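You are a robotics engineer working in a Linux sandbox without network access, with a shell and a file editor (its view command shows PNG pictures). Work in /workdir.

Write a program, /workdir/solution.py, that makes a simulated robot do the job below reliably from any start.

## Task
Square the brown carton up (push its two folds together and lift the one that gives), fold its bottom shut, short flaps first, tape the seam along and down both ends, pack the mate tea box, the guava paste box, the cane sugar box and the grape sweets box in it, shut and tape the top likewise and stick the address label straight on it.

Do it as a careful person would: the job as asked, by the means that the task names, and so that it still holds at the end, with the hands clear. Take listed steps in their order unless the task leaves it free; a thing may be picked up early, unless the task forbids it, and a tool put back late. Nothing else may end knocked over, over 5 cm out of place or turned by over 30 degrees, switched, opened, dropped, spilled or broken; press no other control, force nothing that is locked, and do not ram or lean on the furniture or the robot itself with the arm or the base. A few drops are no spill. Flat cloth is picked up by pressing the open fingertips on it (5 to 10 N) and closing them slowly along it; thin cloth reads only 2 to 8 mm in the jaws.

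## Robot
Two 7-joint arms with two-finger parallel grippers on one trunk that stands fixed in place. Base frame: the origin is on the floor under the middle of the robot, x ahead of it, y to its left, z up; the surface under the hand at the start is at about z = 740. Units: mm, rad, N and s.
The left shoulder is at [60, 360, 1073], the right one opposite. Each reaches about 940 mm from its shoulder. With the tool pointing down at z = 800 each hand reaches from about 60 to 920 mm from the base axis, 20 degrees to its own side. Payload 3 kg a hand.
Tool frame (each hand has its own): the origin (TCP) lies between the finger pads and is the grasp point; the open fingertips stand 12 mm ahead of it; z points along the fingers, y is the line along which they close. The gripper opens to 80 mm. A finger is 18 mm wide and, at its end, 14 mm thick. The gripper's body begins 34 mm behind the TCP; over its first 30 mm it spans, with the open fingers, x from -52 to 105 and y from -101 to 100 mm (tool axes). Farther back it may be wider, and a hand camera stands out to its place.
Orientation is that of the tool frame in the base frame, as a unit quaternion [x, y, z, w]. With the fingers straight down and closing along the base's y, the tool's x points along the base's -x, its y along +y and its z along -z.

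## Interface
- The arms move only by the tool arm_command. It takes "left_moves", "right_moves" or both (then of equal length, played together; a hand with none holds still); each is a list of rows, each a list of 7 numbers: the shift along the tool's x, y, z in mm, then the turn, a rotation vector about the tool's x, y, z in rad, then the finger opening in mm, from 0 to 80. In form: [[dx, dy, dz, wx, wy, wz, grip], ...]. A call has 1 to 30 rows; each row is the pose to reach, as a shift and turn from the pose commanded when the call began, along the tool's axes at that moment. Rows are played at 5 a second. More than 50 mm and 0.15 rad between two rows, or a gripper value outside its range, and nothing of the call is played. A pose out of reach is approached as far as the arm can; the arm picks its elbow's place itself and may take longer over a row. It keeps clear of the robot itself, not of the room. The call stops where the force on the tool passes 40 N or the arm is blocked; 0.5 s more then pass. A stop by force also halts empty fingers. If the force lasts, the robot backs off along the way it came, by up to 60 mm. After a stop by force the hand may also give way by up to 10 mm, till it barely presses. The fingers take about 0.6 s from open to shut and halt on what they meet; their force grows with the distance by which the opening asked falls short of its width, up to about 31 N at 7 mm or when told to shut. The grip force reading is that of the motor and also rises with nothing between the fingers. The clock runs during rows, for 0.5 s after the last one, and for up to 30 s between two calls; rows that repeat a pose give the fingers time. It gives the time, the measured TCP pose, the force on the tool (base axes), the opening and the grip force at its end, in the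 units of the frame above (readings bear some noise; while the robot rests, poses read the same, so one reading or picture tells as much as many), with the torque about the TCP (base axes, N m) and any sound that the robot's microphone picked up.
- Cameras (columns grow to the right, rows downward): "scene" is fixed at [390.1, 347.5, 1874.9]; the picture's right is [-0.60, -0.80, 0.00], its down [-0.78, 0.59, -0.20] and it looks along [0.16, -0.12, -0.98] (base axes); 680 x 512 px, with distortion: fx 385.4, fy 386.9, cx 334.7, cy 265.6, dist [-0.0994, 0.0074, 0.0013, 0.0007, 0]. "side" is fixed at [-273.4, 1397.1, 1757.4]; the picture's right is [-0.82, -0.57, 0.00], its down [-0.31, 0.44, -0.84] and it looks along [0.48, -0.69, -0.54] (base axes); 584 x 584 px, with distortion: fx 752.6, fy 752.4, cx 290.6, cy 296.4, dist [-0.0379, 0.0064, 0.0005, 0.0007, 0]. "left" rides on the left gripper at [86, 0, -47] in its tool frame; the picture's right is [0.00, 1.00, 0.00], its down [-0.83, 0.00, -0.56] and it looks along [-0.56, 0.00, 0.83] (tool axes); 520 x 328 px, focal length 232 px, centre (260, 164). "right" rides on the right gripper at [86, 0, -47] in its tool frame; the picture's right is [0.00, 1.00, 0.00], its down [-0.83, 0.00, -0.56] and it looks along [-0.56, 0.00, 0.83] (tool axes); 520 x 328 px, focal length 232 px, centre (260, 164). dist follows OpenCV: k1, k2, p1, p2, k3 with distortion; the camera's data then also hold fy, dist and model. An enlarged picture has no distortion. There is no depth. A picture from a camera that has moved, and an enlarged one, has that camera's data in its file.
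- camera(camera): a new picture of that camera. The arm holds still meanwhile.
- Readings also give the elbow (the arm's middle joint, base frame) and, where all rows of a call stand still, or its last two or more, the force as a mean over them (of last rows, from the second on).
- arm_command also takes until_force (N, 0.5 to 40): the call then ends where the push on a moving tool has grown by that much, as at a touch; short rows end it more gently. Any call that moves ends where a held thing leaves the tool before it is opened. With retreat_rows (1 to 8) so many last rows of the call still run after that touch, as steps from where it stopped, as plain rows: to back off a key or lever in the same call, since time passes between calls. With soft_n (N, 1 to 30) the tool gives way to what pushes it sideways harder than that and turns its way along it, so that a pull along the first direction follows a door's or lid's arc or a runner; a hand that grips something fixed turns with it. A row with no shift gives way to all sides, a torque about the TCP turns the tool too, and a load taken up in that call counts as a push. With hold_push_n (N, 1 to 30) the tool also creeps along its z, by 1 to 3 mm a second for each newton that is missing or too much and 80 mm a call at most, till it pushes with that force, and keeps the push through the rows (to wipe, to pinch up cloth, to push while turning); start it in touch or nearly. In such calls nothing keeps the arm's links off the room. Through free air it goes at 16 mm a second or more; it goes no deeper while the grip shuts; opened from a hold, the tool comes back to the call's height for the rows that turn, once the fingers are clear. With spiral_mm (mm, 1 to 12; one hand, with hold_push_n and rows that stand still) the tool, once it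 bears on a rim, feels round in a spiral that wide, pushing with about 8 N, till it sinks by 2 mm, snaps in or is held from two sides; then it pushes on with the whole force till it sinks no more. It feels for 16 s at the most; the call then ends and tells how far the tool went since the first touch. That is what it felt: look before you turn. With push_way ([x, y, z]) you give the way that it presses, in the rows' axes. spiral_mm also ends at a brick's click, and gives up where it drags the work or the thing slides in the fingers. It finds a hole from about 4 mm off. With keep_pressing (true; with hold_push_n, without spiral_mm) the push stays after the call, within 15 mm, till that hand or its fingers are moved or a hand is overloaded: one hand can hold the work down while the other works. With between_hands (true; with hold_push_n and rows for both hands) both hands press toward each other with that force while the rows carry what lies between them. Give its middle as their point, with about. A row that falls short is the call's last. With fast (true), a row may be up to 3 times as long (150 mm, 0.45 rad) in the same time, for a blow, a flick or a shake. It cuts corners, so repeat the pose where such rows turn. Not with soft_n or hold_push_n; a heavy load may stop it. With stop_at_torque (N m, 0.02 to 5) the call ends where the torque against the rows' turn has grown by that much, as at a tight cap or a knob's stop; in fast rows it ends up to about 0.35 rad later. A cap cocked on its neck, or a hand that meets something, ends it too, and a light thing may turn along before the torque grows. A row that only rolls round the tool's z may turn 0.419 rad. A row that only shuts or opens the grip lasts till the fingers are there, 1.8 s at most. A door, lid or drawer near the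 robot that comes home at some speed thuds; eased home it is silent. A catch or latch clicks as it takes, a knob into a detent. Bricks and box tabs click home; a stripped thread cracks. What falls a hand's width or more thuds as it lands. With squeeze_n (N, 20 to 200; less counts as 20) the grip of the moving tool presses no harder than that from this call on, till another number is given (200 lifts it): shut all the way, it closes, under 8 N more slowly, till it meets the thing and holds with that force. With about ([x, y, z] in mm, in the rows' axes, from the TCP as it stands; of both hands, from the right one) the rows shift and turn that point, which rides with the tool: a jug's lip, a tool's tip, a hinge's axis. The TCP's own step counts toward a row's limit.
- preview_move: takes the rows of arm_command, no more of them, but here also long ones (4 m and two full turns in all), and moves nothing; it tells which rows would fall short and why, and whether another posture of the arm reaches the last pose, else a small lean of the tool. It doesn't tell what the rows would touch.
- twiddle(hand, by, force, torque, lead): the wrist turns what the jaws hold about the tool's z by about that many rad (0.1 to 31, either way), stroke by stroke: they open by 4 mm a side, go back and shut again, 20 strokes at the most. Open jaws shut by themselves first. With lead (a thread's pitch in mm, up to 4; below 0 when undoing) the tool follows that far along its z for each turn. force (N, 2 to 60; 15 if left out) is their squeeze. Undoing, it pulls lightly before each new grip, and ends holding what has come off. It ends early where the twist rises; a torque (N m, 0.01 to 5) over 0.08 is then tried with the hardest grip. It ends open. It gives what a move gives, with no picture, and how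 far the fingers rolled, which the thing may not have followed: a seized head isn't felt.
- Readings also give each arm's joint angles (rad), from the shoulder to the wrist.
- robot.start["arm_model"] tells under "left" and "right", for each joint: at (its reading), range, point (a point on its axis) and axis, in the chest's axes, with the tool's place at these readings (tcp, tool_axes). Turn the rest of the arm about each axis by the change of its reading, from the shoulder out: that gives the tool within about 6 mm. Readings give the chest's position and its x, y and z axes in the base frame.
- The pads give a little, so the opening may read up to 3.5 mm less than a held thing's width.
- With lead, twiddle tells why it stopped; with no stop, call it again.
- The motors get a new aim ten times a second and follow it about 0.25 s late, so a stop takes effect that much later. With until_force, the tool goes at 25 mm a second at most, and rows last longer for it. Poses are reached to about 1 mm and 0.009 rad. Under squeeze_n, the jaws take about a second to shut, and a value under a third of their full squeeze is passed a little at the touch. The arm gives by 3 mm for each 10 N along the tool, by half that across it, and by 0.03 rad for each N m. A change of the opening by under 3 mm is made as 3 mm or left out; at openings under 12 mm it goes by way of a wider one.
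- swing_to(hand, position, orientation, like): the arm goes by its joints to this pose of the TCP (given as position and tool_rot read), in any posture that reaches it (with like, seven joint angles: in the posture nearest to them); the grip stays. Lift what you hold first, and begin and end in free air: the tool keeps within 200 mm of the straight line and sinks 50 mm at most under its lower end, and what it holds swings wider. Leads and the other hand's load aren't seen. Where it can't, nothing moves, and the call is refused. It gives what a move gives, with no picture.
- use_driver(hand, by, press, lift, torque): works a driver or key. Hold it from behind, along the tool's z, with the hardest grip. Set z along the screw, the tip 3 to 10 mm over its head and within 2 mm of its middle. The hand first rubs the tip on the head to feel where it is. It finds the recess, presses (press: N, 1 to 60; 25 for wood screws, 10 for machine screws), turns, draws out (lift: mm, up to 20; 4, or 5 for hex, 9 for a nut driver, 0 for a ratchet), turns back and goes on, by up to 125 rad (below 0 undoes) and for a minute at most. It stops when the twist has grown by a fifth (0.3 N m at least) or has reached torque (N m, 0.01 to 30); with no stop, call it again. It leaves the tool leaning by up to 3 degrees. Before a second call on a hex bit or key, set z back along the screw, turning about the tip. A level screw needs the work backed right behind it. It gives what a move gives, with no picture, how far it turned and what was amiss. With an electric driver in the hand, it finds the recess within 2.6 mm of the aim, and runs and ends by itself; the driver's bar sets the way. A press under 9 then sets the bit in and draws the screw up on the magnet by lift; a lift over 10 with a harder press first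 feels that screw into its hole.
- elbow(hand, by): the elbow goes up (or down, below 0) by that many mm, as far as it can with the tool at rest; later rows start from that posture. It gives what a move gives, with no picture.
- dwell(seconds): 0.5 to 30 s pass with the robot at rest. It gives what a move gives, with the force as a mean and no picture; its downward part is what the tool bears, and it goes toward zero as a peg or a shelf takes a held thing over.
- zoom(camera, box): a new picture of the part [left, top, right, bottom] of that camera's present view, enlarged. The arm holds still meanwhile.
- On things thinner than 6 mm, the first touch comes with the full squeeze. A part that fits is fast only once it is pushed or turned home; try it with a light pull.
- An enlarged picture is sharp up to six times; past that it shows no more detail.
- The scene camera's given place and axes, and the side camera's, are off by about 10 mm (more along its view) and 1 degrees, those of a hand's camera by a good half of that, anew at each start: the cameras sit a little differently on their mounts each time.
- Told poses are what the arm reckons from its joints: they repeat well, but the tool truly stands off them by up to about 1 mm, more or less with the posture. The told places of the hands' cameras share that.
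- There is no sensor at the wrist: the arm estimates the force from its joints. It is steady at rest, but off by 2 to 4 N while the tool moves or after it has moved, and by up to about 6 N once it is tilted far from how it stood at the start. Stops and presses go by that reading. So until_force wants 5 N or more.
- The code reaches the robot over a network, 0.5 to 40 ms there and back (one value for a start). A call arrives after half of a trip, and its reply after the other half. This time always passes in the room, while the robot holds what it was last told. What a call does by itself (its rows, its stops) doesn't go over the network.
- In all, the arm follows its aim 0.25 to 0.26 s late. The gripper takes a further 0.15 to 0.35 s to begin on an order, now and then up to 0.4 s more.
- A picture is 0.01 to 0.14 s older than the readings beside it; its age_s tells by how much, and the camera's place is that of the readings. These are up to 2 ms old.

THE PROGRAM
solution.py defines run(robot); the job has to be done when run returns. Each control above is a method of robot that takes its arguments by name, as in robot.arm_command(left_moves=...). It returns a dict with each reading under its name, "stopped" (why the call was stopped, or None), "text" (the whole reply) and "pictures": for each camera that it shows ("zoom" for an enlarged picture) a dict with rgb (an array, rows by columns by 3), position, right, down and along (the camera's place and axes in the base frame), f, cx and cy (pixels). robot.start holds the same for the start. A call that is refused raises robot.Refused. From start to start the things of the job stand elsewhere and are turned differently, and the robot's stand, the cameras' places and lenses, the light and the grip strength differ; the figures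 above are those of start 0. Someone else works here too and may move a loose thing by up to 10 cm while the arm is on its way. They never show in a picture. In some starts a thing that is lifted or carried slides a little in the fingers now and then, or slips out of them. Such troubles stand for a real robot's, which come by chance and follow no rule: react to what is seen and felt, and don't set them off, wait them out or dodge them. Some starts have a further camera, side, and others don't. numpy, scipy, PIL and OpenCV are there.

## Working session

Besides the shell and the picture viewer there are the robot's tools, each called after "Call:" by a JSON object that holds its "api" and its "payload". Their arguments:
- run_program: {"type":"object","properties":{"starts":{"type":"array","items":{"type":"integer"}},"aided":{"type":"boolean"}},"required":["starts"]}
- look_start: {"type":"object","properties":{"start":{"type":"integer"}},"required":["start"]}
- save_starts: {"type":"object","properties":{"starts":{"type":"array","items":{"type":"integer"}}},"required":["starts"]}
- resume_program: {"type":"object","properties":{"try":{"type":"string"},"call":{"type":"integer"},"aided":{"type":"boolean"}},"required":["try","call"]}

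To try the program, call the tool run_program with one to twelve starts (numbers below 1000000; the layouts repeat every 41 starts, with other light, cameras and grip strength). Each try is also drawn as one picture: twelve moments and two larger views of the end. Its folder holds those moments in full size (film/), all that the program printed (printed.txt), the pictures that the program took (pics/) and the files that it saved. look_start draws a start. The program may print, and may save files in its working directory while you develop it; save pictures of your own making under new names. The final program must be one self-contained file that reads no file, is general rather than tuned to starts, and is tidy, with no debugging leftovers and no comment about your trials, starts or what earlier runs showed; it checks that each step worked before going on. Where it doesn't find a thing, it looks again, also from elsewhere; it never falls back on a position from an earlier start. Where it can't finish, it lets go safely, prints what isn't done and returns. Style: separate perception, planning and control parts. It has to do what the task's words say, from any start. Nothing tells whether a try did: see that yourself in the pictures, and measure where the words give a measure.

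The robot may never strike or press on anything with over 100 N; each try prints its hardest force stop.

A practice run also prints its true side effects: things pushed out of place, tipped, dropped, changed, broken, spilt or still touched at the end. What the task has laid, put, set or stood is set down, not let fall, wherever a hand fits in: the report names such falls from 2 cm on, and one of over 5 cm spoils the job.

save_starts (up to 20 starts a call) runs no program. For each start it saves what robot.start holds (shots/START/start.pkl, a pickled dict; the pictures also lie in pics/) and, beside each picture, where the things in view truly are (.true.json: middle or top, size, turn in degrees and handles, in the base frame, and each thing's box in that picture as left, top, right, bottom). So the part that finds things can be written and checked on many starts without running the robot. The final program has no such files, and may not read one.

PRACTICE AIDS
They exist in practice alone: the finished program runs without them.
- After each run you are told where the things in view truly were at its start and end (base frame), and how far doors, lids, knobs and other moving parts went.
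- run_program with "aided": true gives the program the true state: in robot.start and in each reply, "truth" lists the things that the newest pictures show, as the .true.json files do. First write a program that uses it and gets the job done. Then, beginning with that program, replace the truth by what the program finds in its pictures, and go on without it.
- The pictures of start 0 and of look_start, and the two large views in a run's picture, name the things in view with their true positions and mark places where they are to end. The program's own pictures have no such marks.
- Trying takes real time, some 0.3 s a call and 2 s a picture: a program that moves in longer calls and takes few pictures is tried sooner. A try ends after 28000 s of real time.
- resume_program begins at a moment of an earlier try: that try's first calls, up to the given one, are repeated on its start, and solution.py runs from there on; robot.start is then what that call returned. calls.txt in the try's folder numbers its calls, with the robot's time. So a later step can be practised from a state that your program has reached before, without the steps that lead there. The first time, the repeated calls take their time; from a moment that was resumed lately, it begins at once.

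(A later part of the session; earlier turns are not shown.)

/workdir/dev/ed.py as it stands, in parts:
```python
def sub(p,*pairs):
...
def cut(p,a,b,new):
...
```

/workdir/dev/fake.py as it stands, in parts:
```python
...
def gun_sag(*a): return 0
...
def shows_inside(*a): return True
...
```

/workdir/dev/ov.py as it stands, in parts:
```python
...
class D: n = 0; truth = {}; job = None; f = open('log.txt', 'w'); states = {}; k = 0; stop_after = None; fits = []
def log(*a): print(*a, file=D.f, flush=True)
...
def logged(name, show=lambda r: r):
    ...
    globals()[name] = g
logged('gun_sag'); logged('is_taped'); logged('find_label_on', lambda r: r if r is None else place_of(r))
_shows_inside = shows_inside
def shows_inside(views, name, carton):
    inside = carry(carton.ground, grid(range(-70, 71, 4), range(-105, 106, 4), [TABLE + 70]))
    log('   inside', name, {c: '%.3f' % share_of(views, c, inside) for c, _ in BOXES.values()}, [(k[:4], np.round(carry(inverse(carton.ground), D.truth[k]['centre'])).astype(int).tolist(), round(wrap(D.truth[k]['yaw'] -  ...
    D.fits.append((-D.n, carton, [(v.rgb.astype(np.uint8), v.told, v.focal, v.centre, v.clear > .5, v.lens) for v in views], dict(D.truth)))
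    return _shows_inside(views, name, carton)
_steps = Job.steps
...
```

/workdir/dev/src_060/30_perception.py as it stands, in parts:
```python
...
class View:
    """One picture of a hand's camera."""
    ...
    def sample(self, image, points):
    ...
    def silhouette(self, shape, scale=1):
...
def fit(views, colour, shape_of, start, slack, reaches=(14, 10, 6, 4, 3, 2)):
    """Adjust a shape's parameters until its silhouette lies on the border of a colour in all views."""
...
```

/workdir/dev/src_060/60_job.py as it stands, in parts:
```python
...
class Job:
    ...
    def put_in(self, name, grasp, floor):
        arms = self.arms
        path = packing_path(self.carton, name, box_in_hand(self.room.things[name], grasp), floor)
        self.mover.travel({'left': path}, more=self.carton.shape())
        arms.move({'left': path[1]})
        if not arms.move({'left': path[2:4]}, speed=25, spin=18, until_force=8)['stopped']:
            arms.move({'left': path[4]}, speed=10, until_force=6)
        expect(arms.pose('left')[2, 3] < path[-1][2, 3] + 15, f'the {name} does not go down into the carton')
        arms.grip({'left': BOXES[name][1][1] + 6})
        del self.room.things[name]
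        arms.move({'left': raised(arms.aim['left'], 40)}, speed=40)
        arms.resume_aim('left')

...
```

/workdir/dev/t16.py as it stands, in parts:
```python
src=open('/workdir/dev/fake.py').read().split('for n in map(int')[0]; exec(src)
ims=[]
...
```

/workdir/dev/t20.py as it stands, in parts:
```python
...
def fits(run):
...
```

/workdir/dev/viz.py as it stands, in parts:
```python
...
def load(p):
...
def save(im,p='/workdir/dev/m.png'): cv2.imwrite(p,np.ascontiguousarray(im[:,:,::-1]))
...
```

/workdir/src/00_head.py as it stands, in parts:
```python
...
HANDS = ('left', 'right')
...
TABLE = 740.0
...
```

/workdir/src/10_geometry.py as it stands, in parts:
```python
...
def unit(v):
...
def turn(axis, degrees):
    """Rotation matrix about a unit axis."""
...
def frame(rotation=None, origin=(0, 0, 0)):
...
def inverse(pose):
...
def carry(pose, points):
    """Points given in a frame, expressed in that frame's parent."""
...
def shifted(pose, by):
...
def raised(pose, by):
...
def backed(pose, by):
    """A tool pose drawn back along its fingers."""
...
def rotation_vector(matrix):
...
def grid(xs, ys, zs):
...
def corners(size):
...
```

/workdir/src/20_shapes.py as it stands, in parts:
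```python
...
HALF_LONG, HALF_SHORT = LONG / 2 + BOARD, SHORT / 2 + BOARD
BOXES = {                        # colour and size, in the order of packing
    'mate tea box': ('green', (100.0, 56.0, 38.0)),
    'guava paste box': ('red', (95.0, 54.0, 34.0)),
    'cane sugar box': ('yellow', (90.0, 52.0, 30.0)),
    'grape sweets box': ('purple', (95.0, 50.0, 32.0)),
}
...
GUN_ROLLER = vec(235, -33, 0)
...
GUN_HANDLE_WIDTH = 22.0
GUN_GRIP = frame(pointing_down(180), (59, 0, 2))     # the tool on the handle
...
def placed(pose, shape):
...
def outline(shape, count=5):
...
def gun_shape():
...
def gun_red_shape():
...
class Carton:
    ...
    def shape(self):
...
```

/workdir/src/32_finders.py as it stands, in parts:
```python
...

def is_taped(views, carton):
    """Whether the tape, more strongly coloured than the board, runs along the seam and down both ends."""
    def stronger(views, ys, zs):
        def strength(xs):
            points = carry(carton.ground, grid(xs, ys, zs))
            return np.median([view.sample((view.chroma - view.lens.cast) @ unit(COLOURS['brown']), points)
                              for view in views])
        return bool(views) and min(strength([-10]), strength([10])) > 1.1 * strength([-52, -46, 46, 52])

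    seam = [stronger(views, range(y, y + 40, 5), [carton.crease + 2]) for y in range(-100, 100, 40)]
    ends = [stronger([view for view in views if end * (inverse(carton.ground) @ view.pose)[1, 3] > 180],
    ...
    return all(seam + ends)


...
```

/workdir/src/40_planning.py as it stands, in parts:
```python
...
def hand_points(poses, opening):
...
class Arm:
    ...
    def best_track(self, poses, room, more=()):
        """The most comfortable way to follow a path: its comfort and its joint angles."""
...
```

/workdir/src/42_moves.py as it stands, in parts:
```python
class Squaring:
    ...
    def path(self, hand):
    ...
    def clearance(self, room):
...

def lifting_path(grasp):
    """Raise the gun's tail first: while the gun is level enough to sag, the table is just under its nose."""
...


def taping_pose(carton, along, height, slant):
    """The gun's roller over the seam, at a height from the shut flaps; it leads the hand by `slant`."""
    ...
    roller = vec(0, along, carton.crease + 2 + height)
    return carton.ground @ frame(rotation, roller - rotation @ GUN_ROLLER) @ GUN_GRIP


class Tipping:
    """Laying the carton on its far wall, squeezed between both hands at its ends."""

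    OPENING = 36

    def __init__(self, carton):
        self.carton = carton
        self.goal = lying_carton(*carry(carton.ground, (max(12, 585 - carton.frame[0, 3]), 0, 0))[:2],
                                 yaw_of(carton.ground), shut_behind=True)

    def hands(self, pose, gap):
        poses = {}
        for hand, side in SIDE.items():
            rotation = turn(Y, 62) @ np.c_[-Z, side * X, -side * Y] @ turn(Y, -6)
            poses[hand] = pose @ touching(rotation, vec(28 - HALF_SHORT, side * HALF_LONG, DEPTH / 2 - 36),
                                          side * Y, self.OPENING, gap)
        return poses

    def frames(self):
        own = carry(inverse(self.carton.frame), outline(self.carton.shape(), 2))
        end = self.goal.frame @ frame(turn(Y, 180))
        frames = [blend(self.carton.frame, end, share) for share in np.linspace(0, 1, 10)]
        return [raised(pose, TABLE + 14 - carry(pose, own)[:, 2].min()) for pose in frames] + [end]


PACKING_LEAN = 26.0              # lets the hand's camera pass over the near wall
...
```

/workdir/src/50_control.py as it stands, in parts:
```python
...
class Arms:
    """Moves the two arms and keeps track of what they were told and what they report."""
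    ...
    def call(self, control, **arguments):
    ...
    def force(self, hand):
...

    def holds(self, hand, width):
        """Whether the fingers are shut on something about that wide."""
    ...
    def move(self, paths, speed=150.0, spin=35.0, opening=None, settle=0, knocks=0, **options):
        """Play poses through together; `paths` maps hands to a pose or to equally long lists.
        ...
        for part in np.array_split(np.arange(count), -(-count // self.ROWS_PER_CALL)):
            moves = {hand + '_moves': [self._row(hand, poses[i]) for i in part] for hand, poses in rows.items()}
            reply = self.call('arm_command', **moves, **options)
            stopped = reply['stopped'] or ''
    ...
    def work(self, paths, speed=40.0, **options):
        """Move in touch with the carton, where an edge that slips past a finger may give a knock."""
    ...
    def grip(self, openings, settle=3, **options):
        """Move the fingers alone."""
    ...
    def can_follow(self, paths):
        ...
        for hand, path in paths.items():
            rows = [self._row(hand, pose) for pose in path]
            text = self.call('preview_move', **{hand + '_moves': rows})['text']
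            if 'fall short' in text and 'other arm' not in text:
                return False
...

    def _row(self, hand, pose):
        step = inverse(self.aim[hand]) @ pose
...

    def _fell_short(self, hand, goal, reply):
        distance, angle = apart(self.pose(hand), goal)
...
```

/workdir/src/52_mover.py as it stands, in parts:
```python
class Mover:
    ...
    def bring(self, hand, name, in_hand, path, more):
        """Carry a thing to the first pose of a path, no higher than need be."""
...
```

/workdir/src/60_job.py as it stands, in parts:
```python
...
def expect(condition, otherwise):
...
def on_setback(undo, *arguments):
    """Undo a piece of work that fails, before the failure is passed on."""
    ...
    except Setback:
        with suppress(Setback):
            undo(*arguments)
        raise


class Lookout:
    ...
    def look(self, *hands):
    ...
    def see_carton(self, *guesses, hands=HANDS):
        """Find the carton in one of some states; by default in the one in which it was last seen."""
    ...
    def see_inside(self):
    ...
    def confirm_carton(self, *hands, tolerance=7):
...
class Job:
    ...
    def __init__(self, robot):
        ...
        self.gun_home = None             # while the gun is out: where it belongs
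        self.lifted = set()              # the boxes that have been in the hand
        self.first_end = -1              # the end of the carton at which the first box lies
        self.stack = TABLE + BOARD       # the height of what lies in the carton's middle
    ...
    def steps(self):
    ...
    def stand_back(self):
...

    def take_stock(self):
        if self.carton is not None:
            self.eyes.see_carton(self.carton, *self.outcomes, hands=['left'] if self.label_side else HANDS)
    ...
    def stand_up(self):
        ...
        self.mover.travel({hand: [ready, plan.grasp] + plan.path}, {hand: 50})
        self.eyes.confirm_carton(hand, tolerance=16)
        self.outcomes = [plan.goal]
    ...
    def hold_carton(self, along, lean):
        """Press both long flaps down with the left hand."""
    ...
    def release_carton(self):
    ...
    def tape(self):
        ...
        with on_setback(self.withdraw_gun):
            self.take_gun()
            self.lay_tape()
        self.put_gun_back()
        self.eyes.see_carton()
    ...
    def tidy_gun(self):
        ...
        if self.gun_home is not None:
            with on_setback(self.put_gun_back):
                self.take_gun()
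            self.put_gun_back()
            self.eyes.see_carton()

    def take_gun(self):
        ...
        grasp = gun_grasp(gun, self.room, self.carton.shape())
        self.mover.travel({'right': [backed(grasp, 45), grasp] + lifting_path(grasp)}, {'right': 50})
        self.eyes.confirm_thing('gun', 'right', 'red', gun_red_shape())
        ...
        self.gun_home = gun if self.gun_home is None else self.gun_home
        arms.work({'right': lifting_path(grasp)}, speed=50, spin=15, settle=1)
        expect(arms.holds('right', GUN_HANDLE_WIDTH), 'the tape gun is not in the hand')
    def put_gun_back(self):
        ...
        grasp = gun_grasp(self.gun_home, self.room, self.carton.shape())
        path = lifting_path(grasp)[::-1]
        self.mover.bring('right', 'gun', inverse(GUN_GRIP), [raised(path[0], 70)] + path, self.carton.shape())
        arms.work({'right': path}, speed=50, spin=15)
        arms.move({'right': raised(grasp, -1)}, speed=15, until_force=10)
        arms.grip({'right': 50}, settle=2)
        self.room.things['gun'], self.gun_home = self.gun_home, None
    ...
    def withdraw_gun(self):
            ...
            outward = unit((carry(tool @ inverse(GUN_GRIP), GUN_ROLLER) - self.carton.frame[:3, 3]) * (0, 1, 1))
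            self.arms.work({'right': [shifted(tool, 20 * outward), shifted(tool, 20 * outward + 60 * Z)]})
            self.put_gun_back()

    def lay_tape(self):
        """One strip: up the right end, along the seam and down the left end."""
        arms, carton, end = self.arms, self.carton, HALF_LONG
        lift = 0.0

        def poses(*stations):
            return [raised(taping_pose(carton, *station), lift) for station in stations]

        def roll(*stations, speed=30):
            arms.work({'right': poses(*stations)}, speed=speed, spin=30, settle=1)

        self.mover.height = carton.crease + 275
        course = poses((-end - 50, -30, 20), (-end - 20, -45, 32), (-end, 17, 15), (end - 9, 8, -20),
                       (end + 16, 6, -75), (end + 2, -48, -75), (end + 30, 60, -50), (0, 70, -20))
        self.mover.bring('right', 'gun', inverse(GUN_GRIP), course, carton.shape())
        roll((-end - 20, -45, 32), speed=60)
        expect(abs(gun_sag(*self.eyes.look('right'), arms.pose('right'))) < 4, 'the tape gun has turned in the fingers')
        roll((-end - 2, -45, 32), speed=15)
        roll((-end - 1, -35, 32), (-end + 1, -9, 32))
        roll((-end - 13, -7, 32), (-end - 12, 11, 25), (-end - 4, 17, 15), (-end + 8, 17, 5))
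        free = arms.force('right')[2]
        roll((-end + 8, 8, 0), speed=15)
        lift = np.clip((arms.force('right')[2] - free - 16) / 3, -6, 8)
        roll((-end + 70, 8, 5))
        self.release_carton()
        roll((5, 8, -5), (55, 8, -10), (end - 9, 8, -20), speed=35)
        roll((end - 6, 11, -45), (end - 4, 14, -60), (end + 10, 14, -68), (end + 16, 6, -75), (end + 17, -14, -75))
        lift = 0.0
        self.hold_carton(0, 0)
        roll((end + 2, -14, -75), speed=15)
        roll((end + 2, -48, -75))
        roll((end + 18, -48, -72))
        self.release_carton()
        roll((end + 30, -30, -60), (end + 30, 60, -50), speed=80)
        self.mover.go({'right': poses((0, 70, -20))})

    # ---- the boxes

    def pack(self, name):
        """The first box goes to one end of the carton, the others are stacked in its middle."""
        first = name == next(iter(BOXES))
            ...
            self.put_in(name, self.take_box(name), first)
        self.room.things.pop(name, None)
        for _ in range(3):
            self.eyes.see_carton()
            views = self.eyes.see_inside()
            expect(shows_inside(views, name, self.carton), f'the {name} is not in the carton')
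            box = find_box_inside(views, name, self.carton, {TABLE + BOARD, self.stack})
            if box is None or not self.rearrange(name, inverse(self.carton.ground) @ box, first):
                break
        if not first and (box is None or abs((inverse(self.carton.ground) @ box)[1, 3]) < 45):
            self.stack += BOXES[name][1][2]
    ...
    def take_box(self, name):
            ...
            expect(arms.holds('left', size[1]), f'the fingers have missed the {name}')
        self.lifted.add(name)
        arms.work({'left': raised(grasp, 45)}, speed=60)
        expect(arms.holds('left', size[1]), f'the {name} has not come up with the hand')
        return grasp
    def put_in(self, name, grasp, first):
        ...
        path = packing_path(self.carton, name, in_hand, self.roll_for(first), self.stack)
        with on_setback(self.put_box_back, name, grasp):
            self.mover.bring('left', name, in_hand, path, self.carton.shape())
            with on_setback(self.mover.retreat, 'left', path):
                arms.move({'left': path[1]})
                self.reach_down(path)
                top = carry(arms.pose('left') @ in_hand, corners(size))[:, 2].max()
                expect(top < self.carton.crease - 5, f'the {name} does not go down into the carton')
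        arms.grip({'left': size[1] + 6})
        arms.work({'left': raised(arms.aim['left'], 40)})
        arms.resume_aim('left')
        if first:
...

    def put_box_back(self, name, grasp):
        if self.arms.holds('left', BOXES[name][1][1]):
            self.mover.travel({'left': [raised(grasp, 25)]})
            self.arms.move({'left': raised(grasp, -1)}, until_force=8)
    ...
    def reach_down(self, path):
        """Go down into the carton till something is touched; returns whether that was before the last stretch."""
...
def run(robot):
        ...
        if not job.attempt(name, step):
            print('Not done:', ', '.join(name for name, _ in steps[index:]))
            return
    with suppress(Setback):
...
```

View /workdir/dev/m.png

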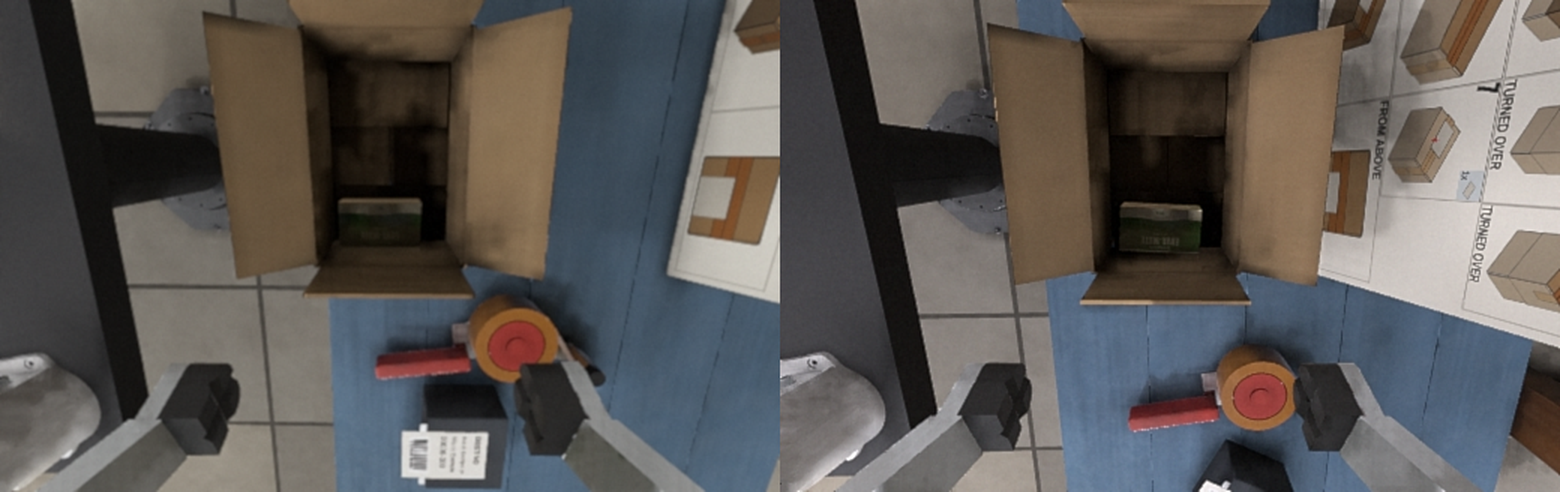

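```bash
cd /workdir; cat dev/ld.py dev/ed.py; grep -h "take_gun/grip\|tape/take_gun" runs/062_start13/log.txt runs/062_start1/log.txt runs/062_start26/log.txt | grep GUN | cut -c1-70,120-220; sed -n 1,200p dev/fake.py
```

```text
import glob,pickle,sys,time
sys.path.insert(0,'/workdir/dev')
exec(''.join(open(f).read() for f in sorted(glob.glob('/workdir/src/*.py'))))
from viz import hcat,vcat,save
np.set_printoptions(precision=1,suppress=True,linewidth=200)
def sub(p,*pairs):
    p='/workdir/src/'+p if '/' not in p else p
    s=open(p).read()
    for a,b in zip(pairs[::2],pairs[1::2]):
        assert a in s,(p,a)
        s=s.replace(a,b)
    open(p,'w').write(s)
def cut(p,a,b,new):
    p='/workdir/src/'+p if '/' not in p else p
    s=open(p).read(); i=s.index(a); j=s.index(b,i) if b else len(s)
    open(p,'w').write(s[:i]+new+s[j:])
#119 177s take_gun/grip R[ 631 -344  775] F[-2.5  1.4  5.4] w23 | C[50GUN droop -0 dx -0 dz -2 f41
#120 181s tape/take_gun R[ 556 -355  867] F[-0.7  0.3 -4.9] w22 | C[50GUN droop -0 dx -0 dz -1 f40
#118 167s take_gun/grip R[ 681 -237  775] F[-3.7  3.   6.3] w23 | C[51GUN droop -1 dx 1 dz -2 f33
#119 171s tape/take_gun R[ 605 -245  866] F[-1.3  0.6 -6.1] w22 | C[51GUN droop -0 dx 1 dz -2 f33
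#117 166s take_gun/grip R[ 732 -189  772] F[-1.2 -0.2  1.2] w22 | C[57GUN droop -0 dx -0 dz 1 f44
#118 170s tape/take_gun R[ 657 -194  867] F[ 1.4 -0.5 -4.5] w22 | C[57GUN droop -0 dx 0 dz 1 f44
# kinematic stand-in: checks plans of all layouts without the simulator
exec(open('/workdir/dev/ld.py').read())
import json,viz,traceback
import os
V=os.environ.get('V')
class Fake:
    class Refused(Exception): pass
    def __init__(s,n):
        s.start=pickle.load(open(f'/workdir/shots/{n}/start.pkl','rb')); s.start.pop('pictures'); st=s.start
        ch=frame(np.transpose(st['chest axes']),st['chest position']); s.m={h:Arm(st['arm_model'][h],ch,SIDE[h]) for h in HANDS}
        s.q={h:s.m[h].at.copy() for h in HANDS}; s.P={h:frame(Rotation.from_quat(st[h+'_tool_rot']).as_matrix(),st[h+'_position']) for h in HANDS}; s.w=both(80); s.t=0; s.notes={}; s.tag=''; s.job=None
    def rep(s,text=''):
        r=dict(text=text,stopped=None,clock=s.t)
        for h in HANDS: r.update({h+'_position':s.P[h][:3,3],h+'_tool_rot':Rotation.from_matrix(s.P[h][:3,:3]).as_quat(),h+'_contact_force':[0,0,0],h+'_grip_width':s.w[h],h+'_joint angles':s.q[h]})
        return r
    def note(s,k,v):
        k=s.tag+':'+k; s.notes[k]=min(s.notes.get(k,1e9),v)
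    def mutual(s):
        if np.linalg.norm(s.P['left'][:3,3]-s.P['right'][:3,3])>520: return
        sh={};cap={}
        for h in HANDS:
            own=finger_shape(s.w[h])+hand_body_shape()[:3]
            if h=='right' and s.w[h]==0 and s.tag.startswith('tap'): own=own+placed(inverse(GUN_GRIP),gun_shape())
            sh[h]=placed(s.P[h],own); pt=s.m[h].forward(s.q[h])[2]; fl=carry(s.P[h],(0,0,-125))
            cap[h]=np.vstack([np.linspace(a,b,6) for a,b in ((pt[3],pt[5]),(pt[5],pt[6]),(pt[6],fl))])
        g=np.linalg.norm(cap['left'][:,None]-cap['right'][None],axis=-1).min()-105
        G={'cc':g}
        for a,b in (HANDS,HANDS[::-1]):
            for i,pr in enumerate(sh[a]): G['%s%d-h'%(a[0],i)]=distance_to([pr],outline(sh[b],6)).min(); G['%s%d-c'%(a[0],i)]=distance_to([pr],cap[b]).min()-52
        k=min(G,key=G.get)
        if G[k]<(-8 if k[1:]=='2-h' else 0): s.note('mutual@%s %s'%([f.name for f in traceback.extract_stack() if f.name not in ('go','work','move','call','arm_command','mutual','travel')][-1],k),G[k])
    def arm_command(s,**k):
        P00=dict(s.P)
        for i in range(len(k.get('left_moves') or k['right_moves'])):
            if i%2: s.mutual()
            for h in HANDS:
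                if h+'_moves' not in k: continue
                P0=P00[h]; row=k[h+'_moves'][i]
                P=P0@frame(Rotation.from_rotvec(row[3:6]).as_matrix(),row[:3]); d,a=apart(P,s.P[h]); assert d<=50 and a<=8.59
                q=s.m[h].solve(P,s.q[h])
                if q is None:
                    s.note(h[0]+' UNREACH',0)
                    if V: print('UNREACH',s.tag,[f.name for f in traceback.extract_stack()[-6:-3]],h,P[:3,3],s.q[h])
                else:
                    s.q[h]=q; L=s.m[h].limits; sp=np.minimum(q-L[:,0],L[:,1]-q)
                    if sp.min()<.05: s.note(h[0]+' j%d'%(sp.argmin()+1),sp.min())
                    if q[3]<.6: s.note(h[0]+' stretch',q[3])
                s.P[h]=P; s.w[h]=row[6]
                if P[2,3]<1050 and s.job.room.things:
                    skip=[n for n in s.job.room.things if np.linalg.norm(s.job.room.things[n][:2,3]-P[:2,3])<62]
                    c=s.job.room.clearance(hand_points([P],row[6] or 22),skip)
                    if c<2: s.note(h[0]+' gap',c)
        if V=='2' and s.tag.startswith('tap'): print(s.tag,[f.name for f in traceback.extract_stack()[-6:-3]][-2:],*[(s.P[h][:3,3].round(),s.q[h],s.m[h].forward(s.q[h])[2][3].round()) for h in HANDS if h+'_moves' in k])
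        s.t+=len(k.get('left_moves') or k['right_moves'])/5+.5; return s.rep()
    def swing_to(s,hand,position,orientation,like):
        for q in np.linspace(s.q[hand],like,12):
            s.q[hand]=q; s.P[hand]=s.m[hand].forward(q)[0]; s.mutual()
        s.P[hand]=frame(Rotation.from_quat(orientation).as_matrix(),position); s.q[hand]=np.array(like); s.t+=4; s.sw=getattr(s,'sw',0)+1; [s.note('swing with load',0) for _ in [0] if s.w[hand]==0 and s.tag[:3] in('tap','pac','sti','put')]; return s.rep()
    def preview_move(s,**k): return dict(text='')
    def dwell(s,seconds): s.t+=seconds; return s.rep()
def truth_of(n):
    t={}
    for f in glob.glob(f'/workdir/shots/{n}/pics/*.true.json'):
        for o in json.load(open(f))['things']: t[o['name']]=o
    return t
def expect(c,m): pass
Arms.holds=lambda s,h,w: s.opening[h]==0 and (w!=22 or h=='right' and J.gun_home is not None)
Lookout.look=lambda s,*h: [None]
Lookout.confirm_carton=Lookout.confirm_thing=lambda s,*h,**k: None
Lookout.FINDERS={n:(lambda v,n=n: J.room.things[n]) for n in Lookout.FINDERS}
def gun_sag(*a): return 0
def is_taped(*a): return False
def shows_inside(*a): return True
def find_box_inside(*a): return None
def find_label_on(v,c): return c.ground@planar(-35,0,90,c.crease+2) if J.seen_label else None
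_ll=Job.lay_label
def ll(s): _ll(s); s.seen_label=True
Job.lay_label=ll; Job.seen_label=False
_pf=Arms.force
Arms.force=lambda s,h: vec(0,0,0) if not J.arms.robot.tag.startswith('squ') else (s.aim[h]-s.aim[HANDS[h=='left']])[:3,3]/np.linalg.norm((s.aim[h]-s.aim[HANDS[h=='left']])[:3,3])*np.clip((398-np.linalg.norm((s.aim[h]-s.aim[HANDS[h=='left']])[:3,3]))*1.1,0,31)
class FakeJob(Job):
    def survey(s):
        t=truth_of(s.n); o=t['brown carton']; c=carry(planar(*o['centre'][:2],o['yaw']+90),(0,-75,0)); s.eyes.carton=lying_carton(*c[:2],o['yaw']+90,FLAT); T=s.room.things
        for n in BOXES: T[n]=planar(*t[n]['centre'][:2],t[n]['yaw'],t[n]['centre'][2])
        l=t['address label']; T['label']=planar(*l['centre'][:2],l['yaw']+90,815)
        g=t.get('red tape gun'); T['gun']=planar(*g['handles'][0][:2],g['yaw'],769) if g else planar(l['centre'][0]-30,l['centre'][1]+150,5,769)
        v=viz.load(f'/workdir/shots/{s.n}/pics/000_scene.png'); im=viz.ortho(v,740,300,1100,-600,700,k=.2,grid=0).astype(float)[::-1,::-1]
        blue=(im[...,2]-im[...,0])>.12*im[...,1]; edge=300+5*np.argmax(blue.mean(1)>.15)
        white=(im.min(2)>150)[:,100:160].mean(1); white[:88]=0; foot=300+5*np.argmax(white>.5) if (white>.5).any() else 1000; foot=max(foot,c[0]+160)
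        P=plane_points(0,5.); s.room.top=(P[...,0]>edge).astype(np.uint8); s.room.relief=np.where((P[...,0]>foot)&(abs(P[...,1]-c[1])<210),np.minimum(1.45*(P[...,0]-foot)+10,275),0)
        s.mover.rise(*HANDS); s.spot=plan_spot(s.room); s.info='edge %d foot %d spot %s'%(edge,foot,s.spot[:2])
def find_carton(views,*g): return g[0]
def find_gun(v): return J.room.things['gun']
def find_label(v): return J.room.things['label']
def find_box(v,name): return J.room.things[name]
if V=='3':
    _lt=Mover.leads_to
    def lt(s,hand,way,path,comfort,more):
        m=s.models[hand]; a=m.follow([s.arms.aim[hand]]+way,s.arms.joints(hand)); b=None if a is None else m.follow(way[-1:]+path,a[-1])
        if len(way)>1 and r.tag.startswith(os.environ['T']): print(r.tag,way[0][:3,3],way[-1][:3,3],'want %.2f across %.2f path %.2f'%(comfort,m.comfort(a,s.room),m.comfort(b,s.room,more)),s.arms.joints(hand),None if a is None else (a.min(0),a.max(0)))
        return _lt(s,hand,way,path,comfort,more)
    Mover.leads_to=lt
for n in map(int,sys.argv[1:]):
    r=Fake(n); J=r.job=FakeJob(r); J.n=n; t0=time.time()
    for name,step in J.steps():
        r.tag=''.join(w[:3] for w in name.split() if w not in('the','carton','on','its','box'))
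        try: step()
        except Setback as e:
            r.note('SETBACK '+str(e)[:40],0)
            if V: print([f.name for f in traceback.extract_tb(e.__traceback__)],{k:place_of(v) for k,v in J.room.things.items()})
    print(n,J.info,'t%d sw%d cpu%d'%(r.t,r.sw,time.time()-t0),' '.join('[%s %.1f]'%kv for kv in r.notes.items()),flush=True)
```

```bash
cd /workdir; head -5 runs/062_start2/calls.txt; grep -n "camera" runs/062_start2/calls.txt | sed -n '28,44p'; cat runs/062_start2/pics/169_right.json | head -c 700; ls runs/062_start2/pics/*right.png | tr '\n' ' ' | sed 's#runs/062_start2/pics/##g'
```

```text
1 1.6 s arm_command
2 3.5 s arm_command
3 3.5 s camera
4 3.5 s camera
5 6.6 s arm_command
104:104 148.0 s camera
109:109 153.5 s camera
110:110 153.5 s camera
118:118 169.8 s camera
119:119 169.8 s camera
127:127 177.5 s camera
130:130 179.8 s camera
134:134 185.3 s camera
142:142 202.9 s camera
181:181 292.9 s camera
182:182 293.0 s camera
188:188 297.6 s camera
189:189 297.6 s camera
197:197 305.4 s camera
200:200 307.7 s camera
204:204 313.2 s camera
218:218 334.2 s camera
{"position": [524.4, -278.1, 1098.7], "right": [-0.0212, -0.8497, -0.5268], "down": [-0.55, 0.4499, -0.7037], "along": [0.8348, 0.2749, -0.4769], "f": 231.8, "cx": 260.0, "cy": 164.0, "age_s": 0.115}000_right.png 004_right.png 008_right.png 011_right.png 015_right.png 018_right.png 024_right.png 030_right.png 036_right.png 066_right.png 083_right.png 106_right.png 113_right.png 125_right.png 132_right.png 143_right.png 151_right.png 155_right.png 159_right.png 169_right.png 215_right.png 223_right.png 231_right.png 234_right.png 238_right.png 255_right.png 263_right.png 266_right.png 270_right.png 279_right.png 323_right.png 330_right.png 341_right.png 
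```

```bash
cd /workdir; cat > dev/t23.py <<'E'
exec(open('/workdir/dev/t20.py').read().split("if __name__")[0])
from PIL import Image
CAM=frame(np.c_[Y,unit((-.83,0,-.56)),unit((-.56,0,.83))],(86,0,-47))
ims=[]
for run in sys.argv[1:]:
    lens=[v for n,g,v,t in fits(run) if len(v)==2][0][1].lens
    for f in sorted(glob.glob(f'/workdir/runs/{run}/pics/*_right.json')):
        j=json.load(open(f))
        if j['along'][0]<.75 or j['position'][2]>1120: continue
        j['rgb']=np.array(Image.open(f[:-4]+'png').convert('RGB'))
        tool=frame(np.c_[j['right'],j['down'],j['along']],j['position'])@inverse(CAM)
        v=View(j,tool,22,lens)
        def handle(values): return placed(tool @ frame(turn(Y, values[0]), (0, *values[1:])) @ inverse(GUN_GRIP), gun_red_shape()[:1])
        out=[]
        for slack in ((5,2,3),(8,2,1),(8,2,.3)):
            r=fit([v],'red',handle,(0,0,0),slack,(24,14,8,5,3)); out.append('%s %.2f'%(r.values,r.support))
        print(run,f[-14:],*out)
        im=v.rgb.astype(np.uint8); m=v.silhouette(handle(r.values)); im[(m-cv2.erode(m,np.ones((3,3),np.uint8)))>0]=(255,255,0); ims.append(im)
Image.fromarray(np.hstack(ims[:3])).save('/workdir/dev/m.png')
E
python3 dev/t23.py 062_start2 062_start7 062_start13 062_start1 062_start6
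```

```text
062_start2 169_right.json [ 2.9 -0.3  0.8] 0.90 [ 2.9 -0.3  0.8] 0.90 [ 2.8 -0.3  0.6] 0.90
062_start2 279_right.json [ 2.1 -0.3 -0. ] 0.90 [ 2.1 -0.3 -0. ] 0.90 [ 2.1 -0.3 -0. ] 0.90
062_start7 162_right.json [ 0.  -0.2  3.8] 1.00 [-1.5 -0.3  1.8] 1.00 [-2.8 -0.3  0.1] 0.60
062_start7 249_right.json [ 0.4 -0.3  3.4] 1.00 [-1.  -0.3  1.5] 1.00 [-2.  -0.3  0.1] 0.80
062_start7 333_right.json [ 0.  -0.2  3.6] 1.00 [-1.3 -0.3  1.8] 1.00 [-2.6 -0.3  0.1] 0.70
062_start7 409_right.json [0. 0. 0.] 0.00 [0. 0. 0.] 0.00 [0. 0. 0.] 0.00
062_start13 068_right.json [0. 0. 0.] 0.00 [0. 0. 0.] 0.00 [0. 0. 0.] 0.00
062_start13 150_right.json [0.2 0.5 2.2] 0.85 [-0.5  0.5  1.3] 0.85 [-1.4  0.5  0.1] 0.90
062_start13 241_right.json [0. 0. 0.] 0.00 [0. 0. 0.] 0.00 [0. 0. 0.] 0.00
062_start1 148_right.json [0.2 0.4 0.2] 1.00 [0.2 0.4 0.1] 1.00 [0.1 0.4 0. ] 1.00
062_start1 312_right.json [0. 0. 0.] 0.00 [0. 0. 0.] 0.00 [0. 0. 0.] 0.00
062_start6 148_right.json [-0.   0.   3.2] 1.00 [-0.9  0.   2.1] 1.00 [-2.4  0.1  0.1] 0.44
```

View /workdir/dev/m.png

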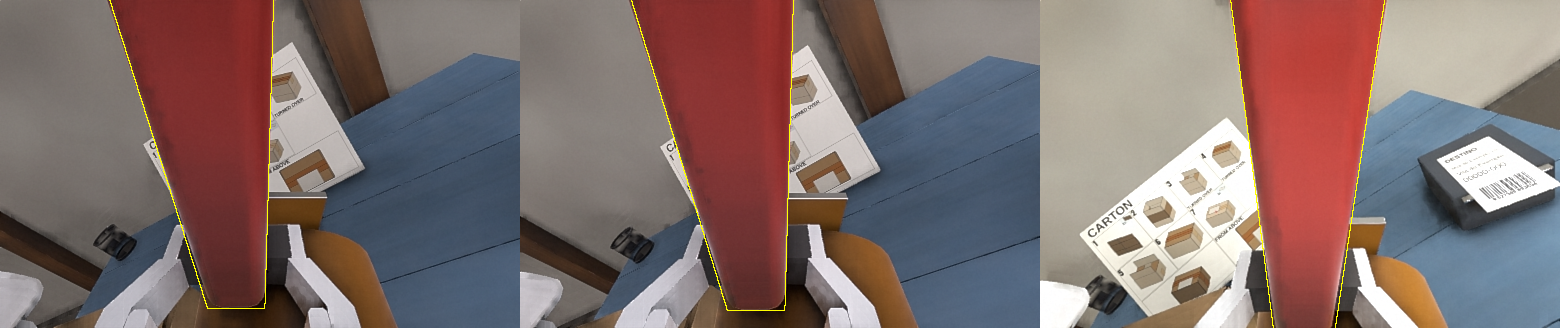

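```bash
cd /workdir; cp -r src dev/src_062
python3 - <<'E'
exec(open('/workdir/dev/ed.py').read())
# ---- control
sub('50_control.py',
"""            moves = {hand + '_moves': [self._row(hand, poses[i]) for i in part] for hand, poses in rows.items()}
""","""            moves = {hand + '_moves': self._moves(hand, [poses[i] for i in part]) for hand, poses in rows.items()}
""",
"""            rows = [self._row(hand, pose) for pose in path]
            text = self.call('preview_move', **{hand + '_moves': rows})['text']
""","""            text = self.call('preview_move', **{hand + '_moves': self._moves(hand, path)})['text']
""",
"""    def holds(self, hand, width):""",
"""    def strength(self, hand):
        return self.readings[hand + '_grip_force']

    def holds(self, hand, width):""")
cut('50_control.py',"    def _row(self","    def _fell_short",
'''    def _moves(self, hand, poses):
        """The rows for some poses; their rotation vectors grow on past a half turn instead of flipping."""
        rows, turned = [], np.zeros(3)
        for pose in poses:
            step = inverse(self.aim[hand]) @ pose
            short = rotation_vector(step[:3, :3])
            long = short * (1 - 2 * np.pi / max(np.linalg.norm(short), 1e-9))
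            turned = min(short, long, key=lambda way: np.linalg.norm(way - turned)) if short.any() else short
            rows.append([*step[:3, 3].tolist(), *turned.tolist(), float(self.opening[hand])])
        return rows

''')
# ---- planning
cut('42_moves.py',"def lifting_path","def taping_pose",
'''def lifting_path(gun, gap=1.0):
    """Raise the gun's tail first: while the gun is level enough to sag, the table is just under its nose."""
    own = outline(gun_shape(), 2)
    poses = [gun @ frame(turn(Y, pitch), (-1.5 * pitch, 0, 0)) for pitch in range(10, 51, 10)]
    return [raised(pose @ GUN_GRIP, TABLE + gap - carry(pose, own)[:, 2].min()) for pose in poses]


''')
sub('42_moves.py',
'''    return carton.ground @ frame(rotation, roller - rotation @ GUN_ROLLER) @ GUN_GRIP

''','''    return carton.ground @ frame(rotation, roller - rotation @ GUN_ROLLER) @ GUN_GRIP


def taping_course(carton, right, left):
    """The main poses of the taping, with the gun's slants at the right and the left end."""
    end = HALF_LONG
    stations = ((-end - 40, -10, right), (-end - 20, -45, right), (-end, 17, 15), (end - 9, 8, -20),
                (end + 16, 6, -75), (end + 2, -48, left), (end + 30, 60, -50), (0, 70, -20))
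    return [taping_pose(carton, *station) for station in stations]


def plan_slants(carton, strength, room, arm):
    """A push across the gun prises weak fingers open, so these hold it more squarely to the ends, as room allows."""
    def slants(shares):
        return (32 + shares[0] * np.interp(strength, (18, 29), (35, 0)),
                -75 - shares[1] * np.interp(strength, (18, 27), (12, 0)))

    def feasible(shares):
        course = taping_course(carton, *slants(shares))
        points = hand_points([course[1], course[5]], GUN_HANDLE_WIDTH)
        return (min(room.clearance(points, ['gun']), points[:, 2].min() - TABLE) > 6
                and arm.best_track(course, room, carton.shape())[0] > -0.15)

    right = next((share for share in (1, 0.75, 0.5, 0.25) if feasible((share, 0))), 0)
    left = next((share for share in (1, 0.6, 0.3) if feasible((right, share))), 0)
    return slants((right, left))

''')
cut('32_finders.py',"def is_taped","    seam = [",
'''def is_taped(views, carton):
    """Whether the tape, which is redder than the board, runs along the seam and down both ends."""
    def redder(views, ys, zs):
        def redness(xs):
            return np.median([view.sample(view.chroma[..., 0], carry(carton.ground, grid(xs, ys, zs))) for view in views])
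        return bool(views) and min(redness([-12, -8]), redness([8, 12])) > redness([-52, -46, 46, 52]) + 0.06

''')
sub('32_finders.py',"[stronger(","[redder(")
# ---- job
sub('60_job.py',
"self.eyes.confirm_carton(hand, tolerance=16)","self.eyes.confirm_carton(*HANDS, tolerance=12)",
"[backed(grasp, 45), grasp] + lifting_path(grasp)}","[backed(grasp, 45), grasp] + lifting_path(gun)}",
"arms.work({'right': lifting_path(grasp)}, speed=50, spin=15, settle=1)","arms.work({'right': lifting_path(gun)}, speed=50, spin=15, settle=1)",
"""        path = lifting_path(grasp)[::-1]
        self.mover.bring('right', 'gun', inverse(GUN_GRIP), [raised(path[0], 70)] + path, self.carton.shape())
        arms.work({'right': path}, speed=50, spin=15)
        arms.move({'right': raised(grasp, -1)}, speed=15, until_force=10)
""","""        path = lifting_path(self.gun_home, 5)[::-1]
        self.mover.bring('right', 'gun', inverse(GUN_GRIP), [raised(path[0], 40)] + path + [grasp], self.carton.shape())
        arms.work({'right': path}, speed=50, spin=15)
        arms.move({'right': raised(grasp, -1)}, speed=20, spin=10, until_force=12)
""")
cut('60_job.py',"    def lay_tape","    # ---- the boxes",
'''    def lay_tape(self):
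        """One strip: up the right end, along the seam and down the left end."""
        arms, carton, end = self.arms, self.carton, HALF_LONG
        right, left = plan_slants(carton, arms.strength('right'), self.room, self.mover.models['right'])
        lift = sag = 0.0

        def roll(*stations, speed=30):
            poses = [raised(taping_pose(carton, *station), lift) @ frame(turn(Y, -sag)) for station in stations]
            arms.work({'right': poses}, speed=speed, spin=30, settle=1)

        def catches(depth):
            arms.sounds.clear()
            roll((-end - 20, -45, right), speed=50)
            roll((-end - 2 + depth, -45, right), speed=15)
            roll((-end - 1 + depth, -35, right), (-end + 1 + depth, -9, right))
            roll((-end - 13, -7, right))
            return any('rip' in sound for sound in arms.sounds)

        self.mover.height = carton.crease + 275
        self.mover.bring('right', 'gun', inverse(GUN_GRIP), taping_course(carton, right, left), carton.shape())
        sag = gun_sag(*self.eyes.look('right'), arms.pose('right'))
        expect(abs(sag) < 8, 'the tape gun has turned in the fingers')
        expect(catches(0) or catches(5), 'the tape does not catch on the carton')
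        roll((-end - 12, 11, right / 2 + 9), (-end - 4, 17, 15), (-end + 8, 17, 5))
        free = arms.force('right')[2]
        roll((-end + 8, 8, 0), speed=15)
        lift = np.clip((arms.force('right')[2] - free - 16) / 3, -6, 8)
        roll((-end + 70, 8, 5))
        self.release_carton()
        roll((5, 8, -5), (55, 8, -10), (end - 9, 8, -20), speed=35)
        roll((end - 6, 11, -45), (end - 4, 14, -60), (end + 10, 14, -68), (end + 16, 6, -75), (end + 17, -14, left))
        lift = 0.0
        self.hold_carton(0, 0)
        roll((end + 2, -14, left), speed=15)
        roll((end + 2, -48, left))
        roll((end + 18, -48, left + 3))
        self.release_carton()
        roll((end + 30, -30, -60), (end + 30, 60, -50), (0, 70, -20), speed=80)

''')
sub('60_job.py',
"""        self.lifted = set()              # the boxes that have been in the hand
""","""        self.box_home = None             # while a box is in the hand: its name and where it was grasped
        self.lifted = set()              # the boxes that have been in the hand
""",
"""    def take_stock(self):
        if self.carton""","""    def empty_hands(self):
        self.put_gun_back()
        self.put_box_back()

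    def take_stock(self):
        self.empty_hands()
        if self.carton""",
"""        with on_setback(self.put_box_back, name, grasp):
            self.mover.bring('left', name, in_hand, path, self.carton.shape())
            with on_setback(self.mover.retreat, 'left', path):
                arms.move({'left': path[1]})
                self.reach_down(path)
                top = carry(arms.pose('left') @ in_hand, corners(size))[:, 2].max()
                expect(top < self.carton.crease - 5, f'the {name} does not go down into the carton')
        arms.grip({'left': size[1] + 6})
""","""        self.mover.bring('left', name, in_hand, path, self.carton.shape())
        with on_setback(self.mover.retreat, 'left', path):
            arms.move({'left': path[1]})
            self.reach_down(path)
            top = carry(arms.pose('left') @ in_hand, corners(size))[:, 2].max()
            expect(top < self.carton.crease - 5, f'the {name} does not go down into the carton')
            expect(arms.holds('left', size[1]), f'the {name} has left the hand')
        arms.grip({'left': size[1] + 6})
""",
"""        self.lifted.add(name)
""","""        self.lifted.add(name)
        self.box_home = name, grasp
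""",
"""    def put_box_back(self, name, grasp):
        if self.arms.holds('left', BOXES[name][1][1]):
""","""    def put_box_back(self):
        name, grasp = self.box_home or (None, None)
        if name and self.arms.holds('left', BOXES[name][1][1]):
""",
"""            with on_setback(self.put_gun_back):
                self.take_gun()
            self.put_gun_back()
""","""            self.take_gun()
            self.put_gun_back()
""",
"""            self.arms.work({'right': [shifted(tool, 20 * outward), shifted(tool, 20 * outward + 60 * Z)]})
            self.put_gun_back()
""","""            self.arms.work({'right': [shifted(tool, 20 * outward), shifted(tool, 20 * outward + 60 * Z)]})
""",
"""            print('Not done:', ', '.join(name for name, _ in steps[index:]))
""","""            with suppress(Setback):
                job.empty_hands()
                job.stand_back()
            print('Not done:', ', '.join(name for name, _ in steps[index:]))
""",
"""        self.room.things.pop(name, None)
        for _ in range(3):
            self.eyes.see_carton()
            views = self.eyes.see_inside()
            expect(shows_inside(views, name, self.carton), f'the {name} is not in the carton')
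""","""        for _ in range(3):
            self.eyes.see_carton()
            views = self.eyes.see_inside()
            expect(shows_inside(views, name, self.carton), f'the {name} is not in the carton')
""",
"""        if not first and (box is None or abs(""","""        del self.room.things[name]
        if not first and (box is None or abs(""")
sub('/workdir/dev/ov.py',"    return _shows_inside(views, name, carton)","    o = D.truth[name]; log('   shows', _shows_inside(views, name, carton)); return bool(np.all(np.abs(carry(inverse(carton.ground), o['centre'])[:2]) < (75, 110))) if globals().get('CHEAT') else _shows_inside(views, name, carton)",
"logged('gun_sag');","logged('plan_slants'); logged('find_box_inside', lambda r: r if r is None else carry(inverse(D.job.carton.ground), r[:3, 3])); logged('gun_sag');")
sub('/workdir/dev/fake.py',"def gun_sag(*a): return 0","""def gun_sag(*a): return 0
Arms.strength=lambda s,h: float(os.environ.get('G',18))
class Snd(list):
    def clear(s): pass
_ai=Arms.__init__
def ai(s,r): _ai(s,r); s.sounds=Snd(['rip'])
Arms.__init__=ai
_ps=plan_slants
def plan_slants(*a):
    r=_ps(*a); J.info+=' sl%d/%d'%r; return r""")
E
cat dev/fk.sh; time dev/fk.sh 1 2 6 7 10 13 26 27 36 4 19 25
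```

```text
#!/bin/bash
# fk.sh layouts... : offline kinematic check on two processors
cd /workdir; a=(); b=(); i=0; for n in "$@"; do if ((i++ % 2)); then a+=($n); else b+=($n); fi; done
python3 dev/fake.py ${a[@]} > /tmp/f1 2>&1 & python3 dev/fake.py ${b[@]} > /tmp/f2 2>&1; wait; cat /tmp/f1 /tmp/f2 | sed 's/edge [0-9]* foot [0-9]* //' | sort -n | cut -c1-${W:-420}
1 spot [590.  30.] sl32/-87 sl67/-87 t734 sw8 cpu21 [tapbot:r j5 0.0] [taptop:swing with load 0.0] [taptop:r j5 0.0]
2 spot [575.  15.] sl40/-87 sl67/-87 t739 sw6 cpu23 [tapbot:r j5 0.0] [taptop:swing with load 0.0] [taptop:r j5 0.0] [stilab:swing with load 0.0]
4 spot [575.  30.] sl40/-87 sl49/-87 t744 sw7 cpu24 [tapbot:r j5 0.0] [laydow:r gap -1.8] [pacguapas:swing with load 0.0] [taptop:swing with load 0.0] [taptop:r UNREACH 0.0] [taptop:r j5 0.0]
6 spot [575.  15.] sl40/-87 sl67/-87 t744 sw6 cpu27 [tapbot:r j5 0.0] [pacmattea:l gap 1.0] [paccansug:l stretch 0.5] [taptop:swing with load 0.0] [taptop:r j5 0.0]
7 spot [575. -75.] sl40/-87 sl67/-87 t775 sw8 cpu25 [tapbot:r j5 0.0] [shutop:l stretch 0.6] [taptop:swing with load 0.0] [taptop:r j5 0.0]
10 spot [575.   0.] sl40/-87 sl67/-87 t740 sw5 cpu22 [tapbot:r j5 0.0] [taptop:swing with load 0.0] [taptop:r j5 0.0]
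13 spot [575.   0.] sl40/-87 sl67/-87 t743 sw6 cpu23 [squ:l gap 1.0] [tapbot:r j5 0.0] [taptop:swing with load 0.0] [taptop:r j5 0.0] [taptop:r gap 0.2]
19 spot [575. -15.] sl40/-87 sl67/-87 t761 sw6 cpu25 [tapbot:r j5 0.0] [pacguapas:l UNREACH 0.0] [pacguapas:swing with load 0.0]
25 spot [575.  15.] sl40/-87 sl67/-87 t747 sw7 cpu21 [tapbot:r j5 0.0] [pacguapas:l j6 0.0] [taptop:swing with load 0.0] [taptop:r j5 0.0]
26 spot [635.  15.] t520 sw5 cpu18 [tapbot:SETBACK the work is out of the right arm's reach 0.0] [taptop:SETBACK the work is out of the right arm's reach 0.0]
27 spot [545.  60.] sl40/-87 sl67/-87 t766 sw9 cpu29 [tapbot:r j5 0.0] [taptop:swing with load 0.0] [taptop:r j5 0.0] [stilab:r j5 0.0] [stilab:swing with load 0.0]
36 spot [575.  60.] sl32/-87 sl49/-87 t747 sw4 cpu23 [tapbot:r j5 0.0] [taptop:r j5 0.0] [stilab:r j4 0.0]
real	2m28.528s
user	4m46.821s
sys	0m0.167s
```

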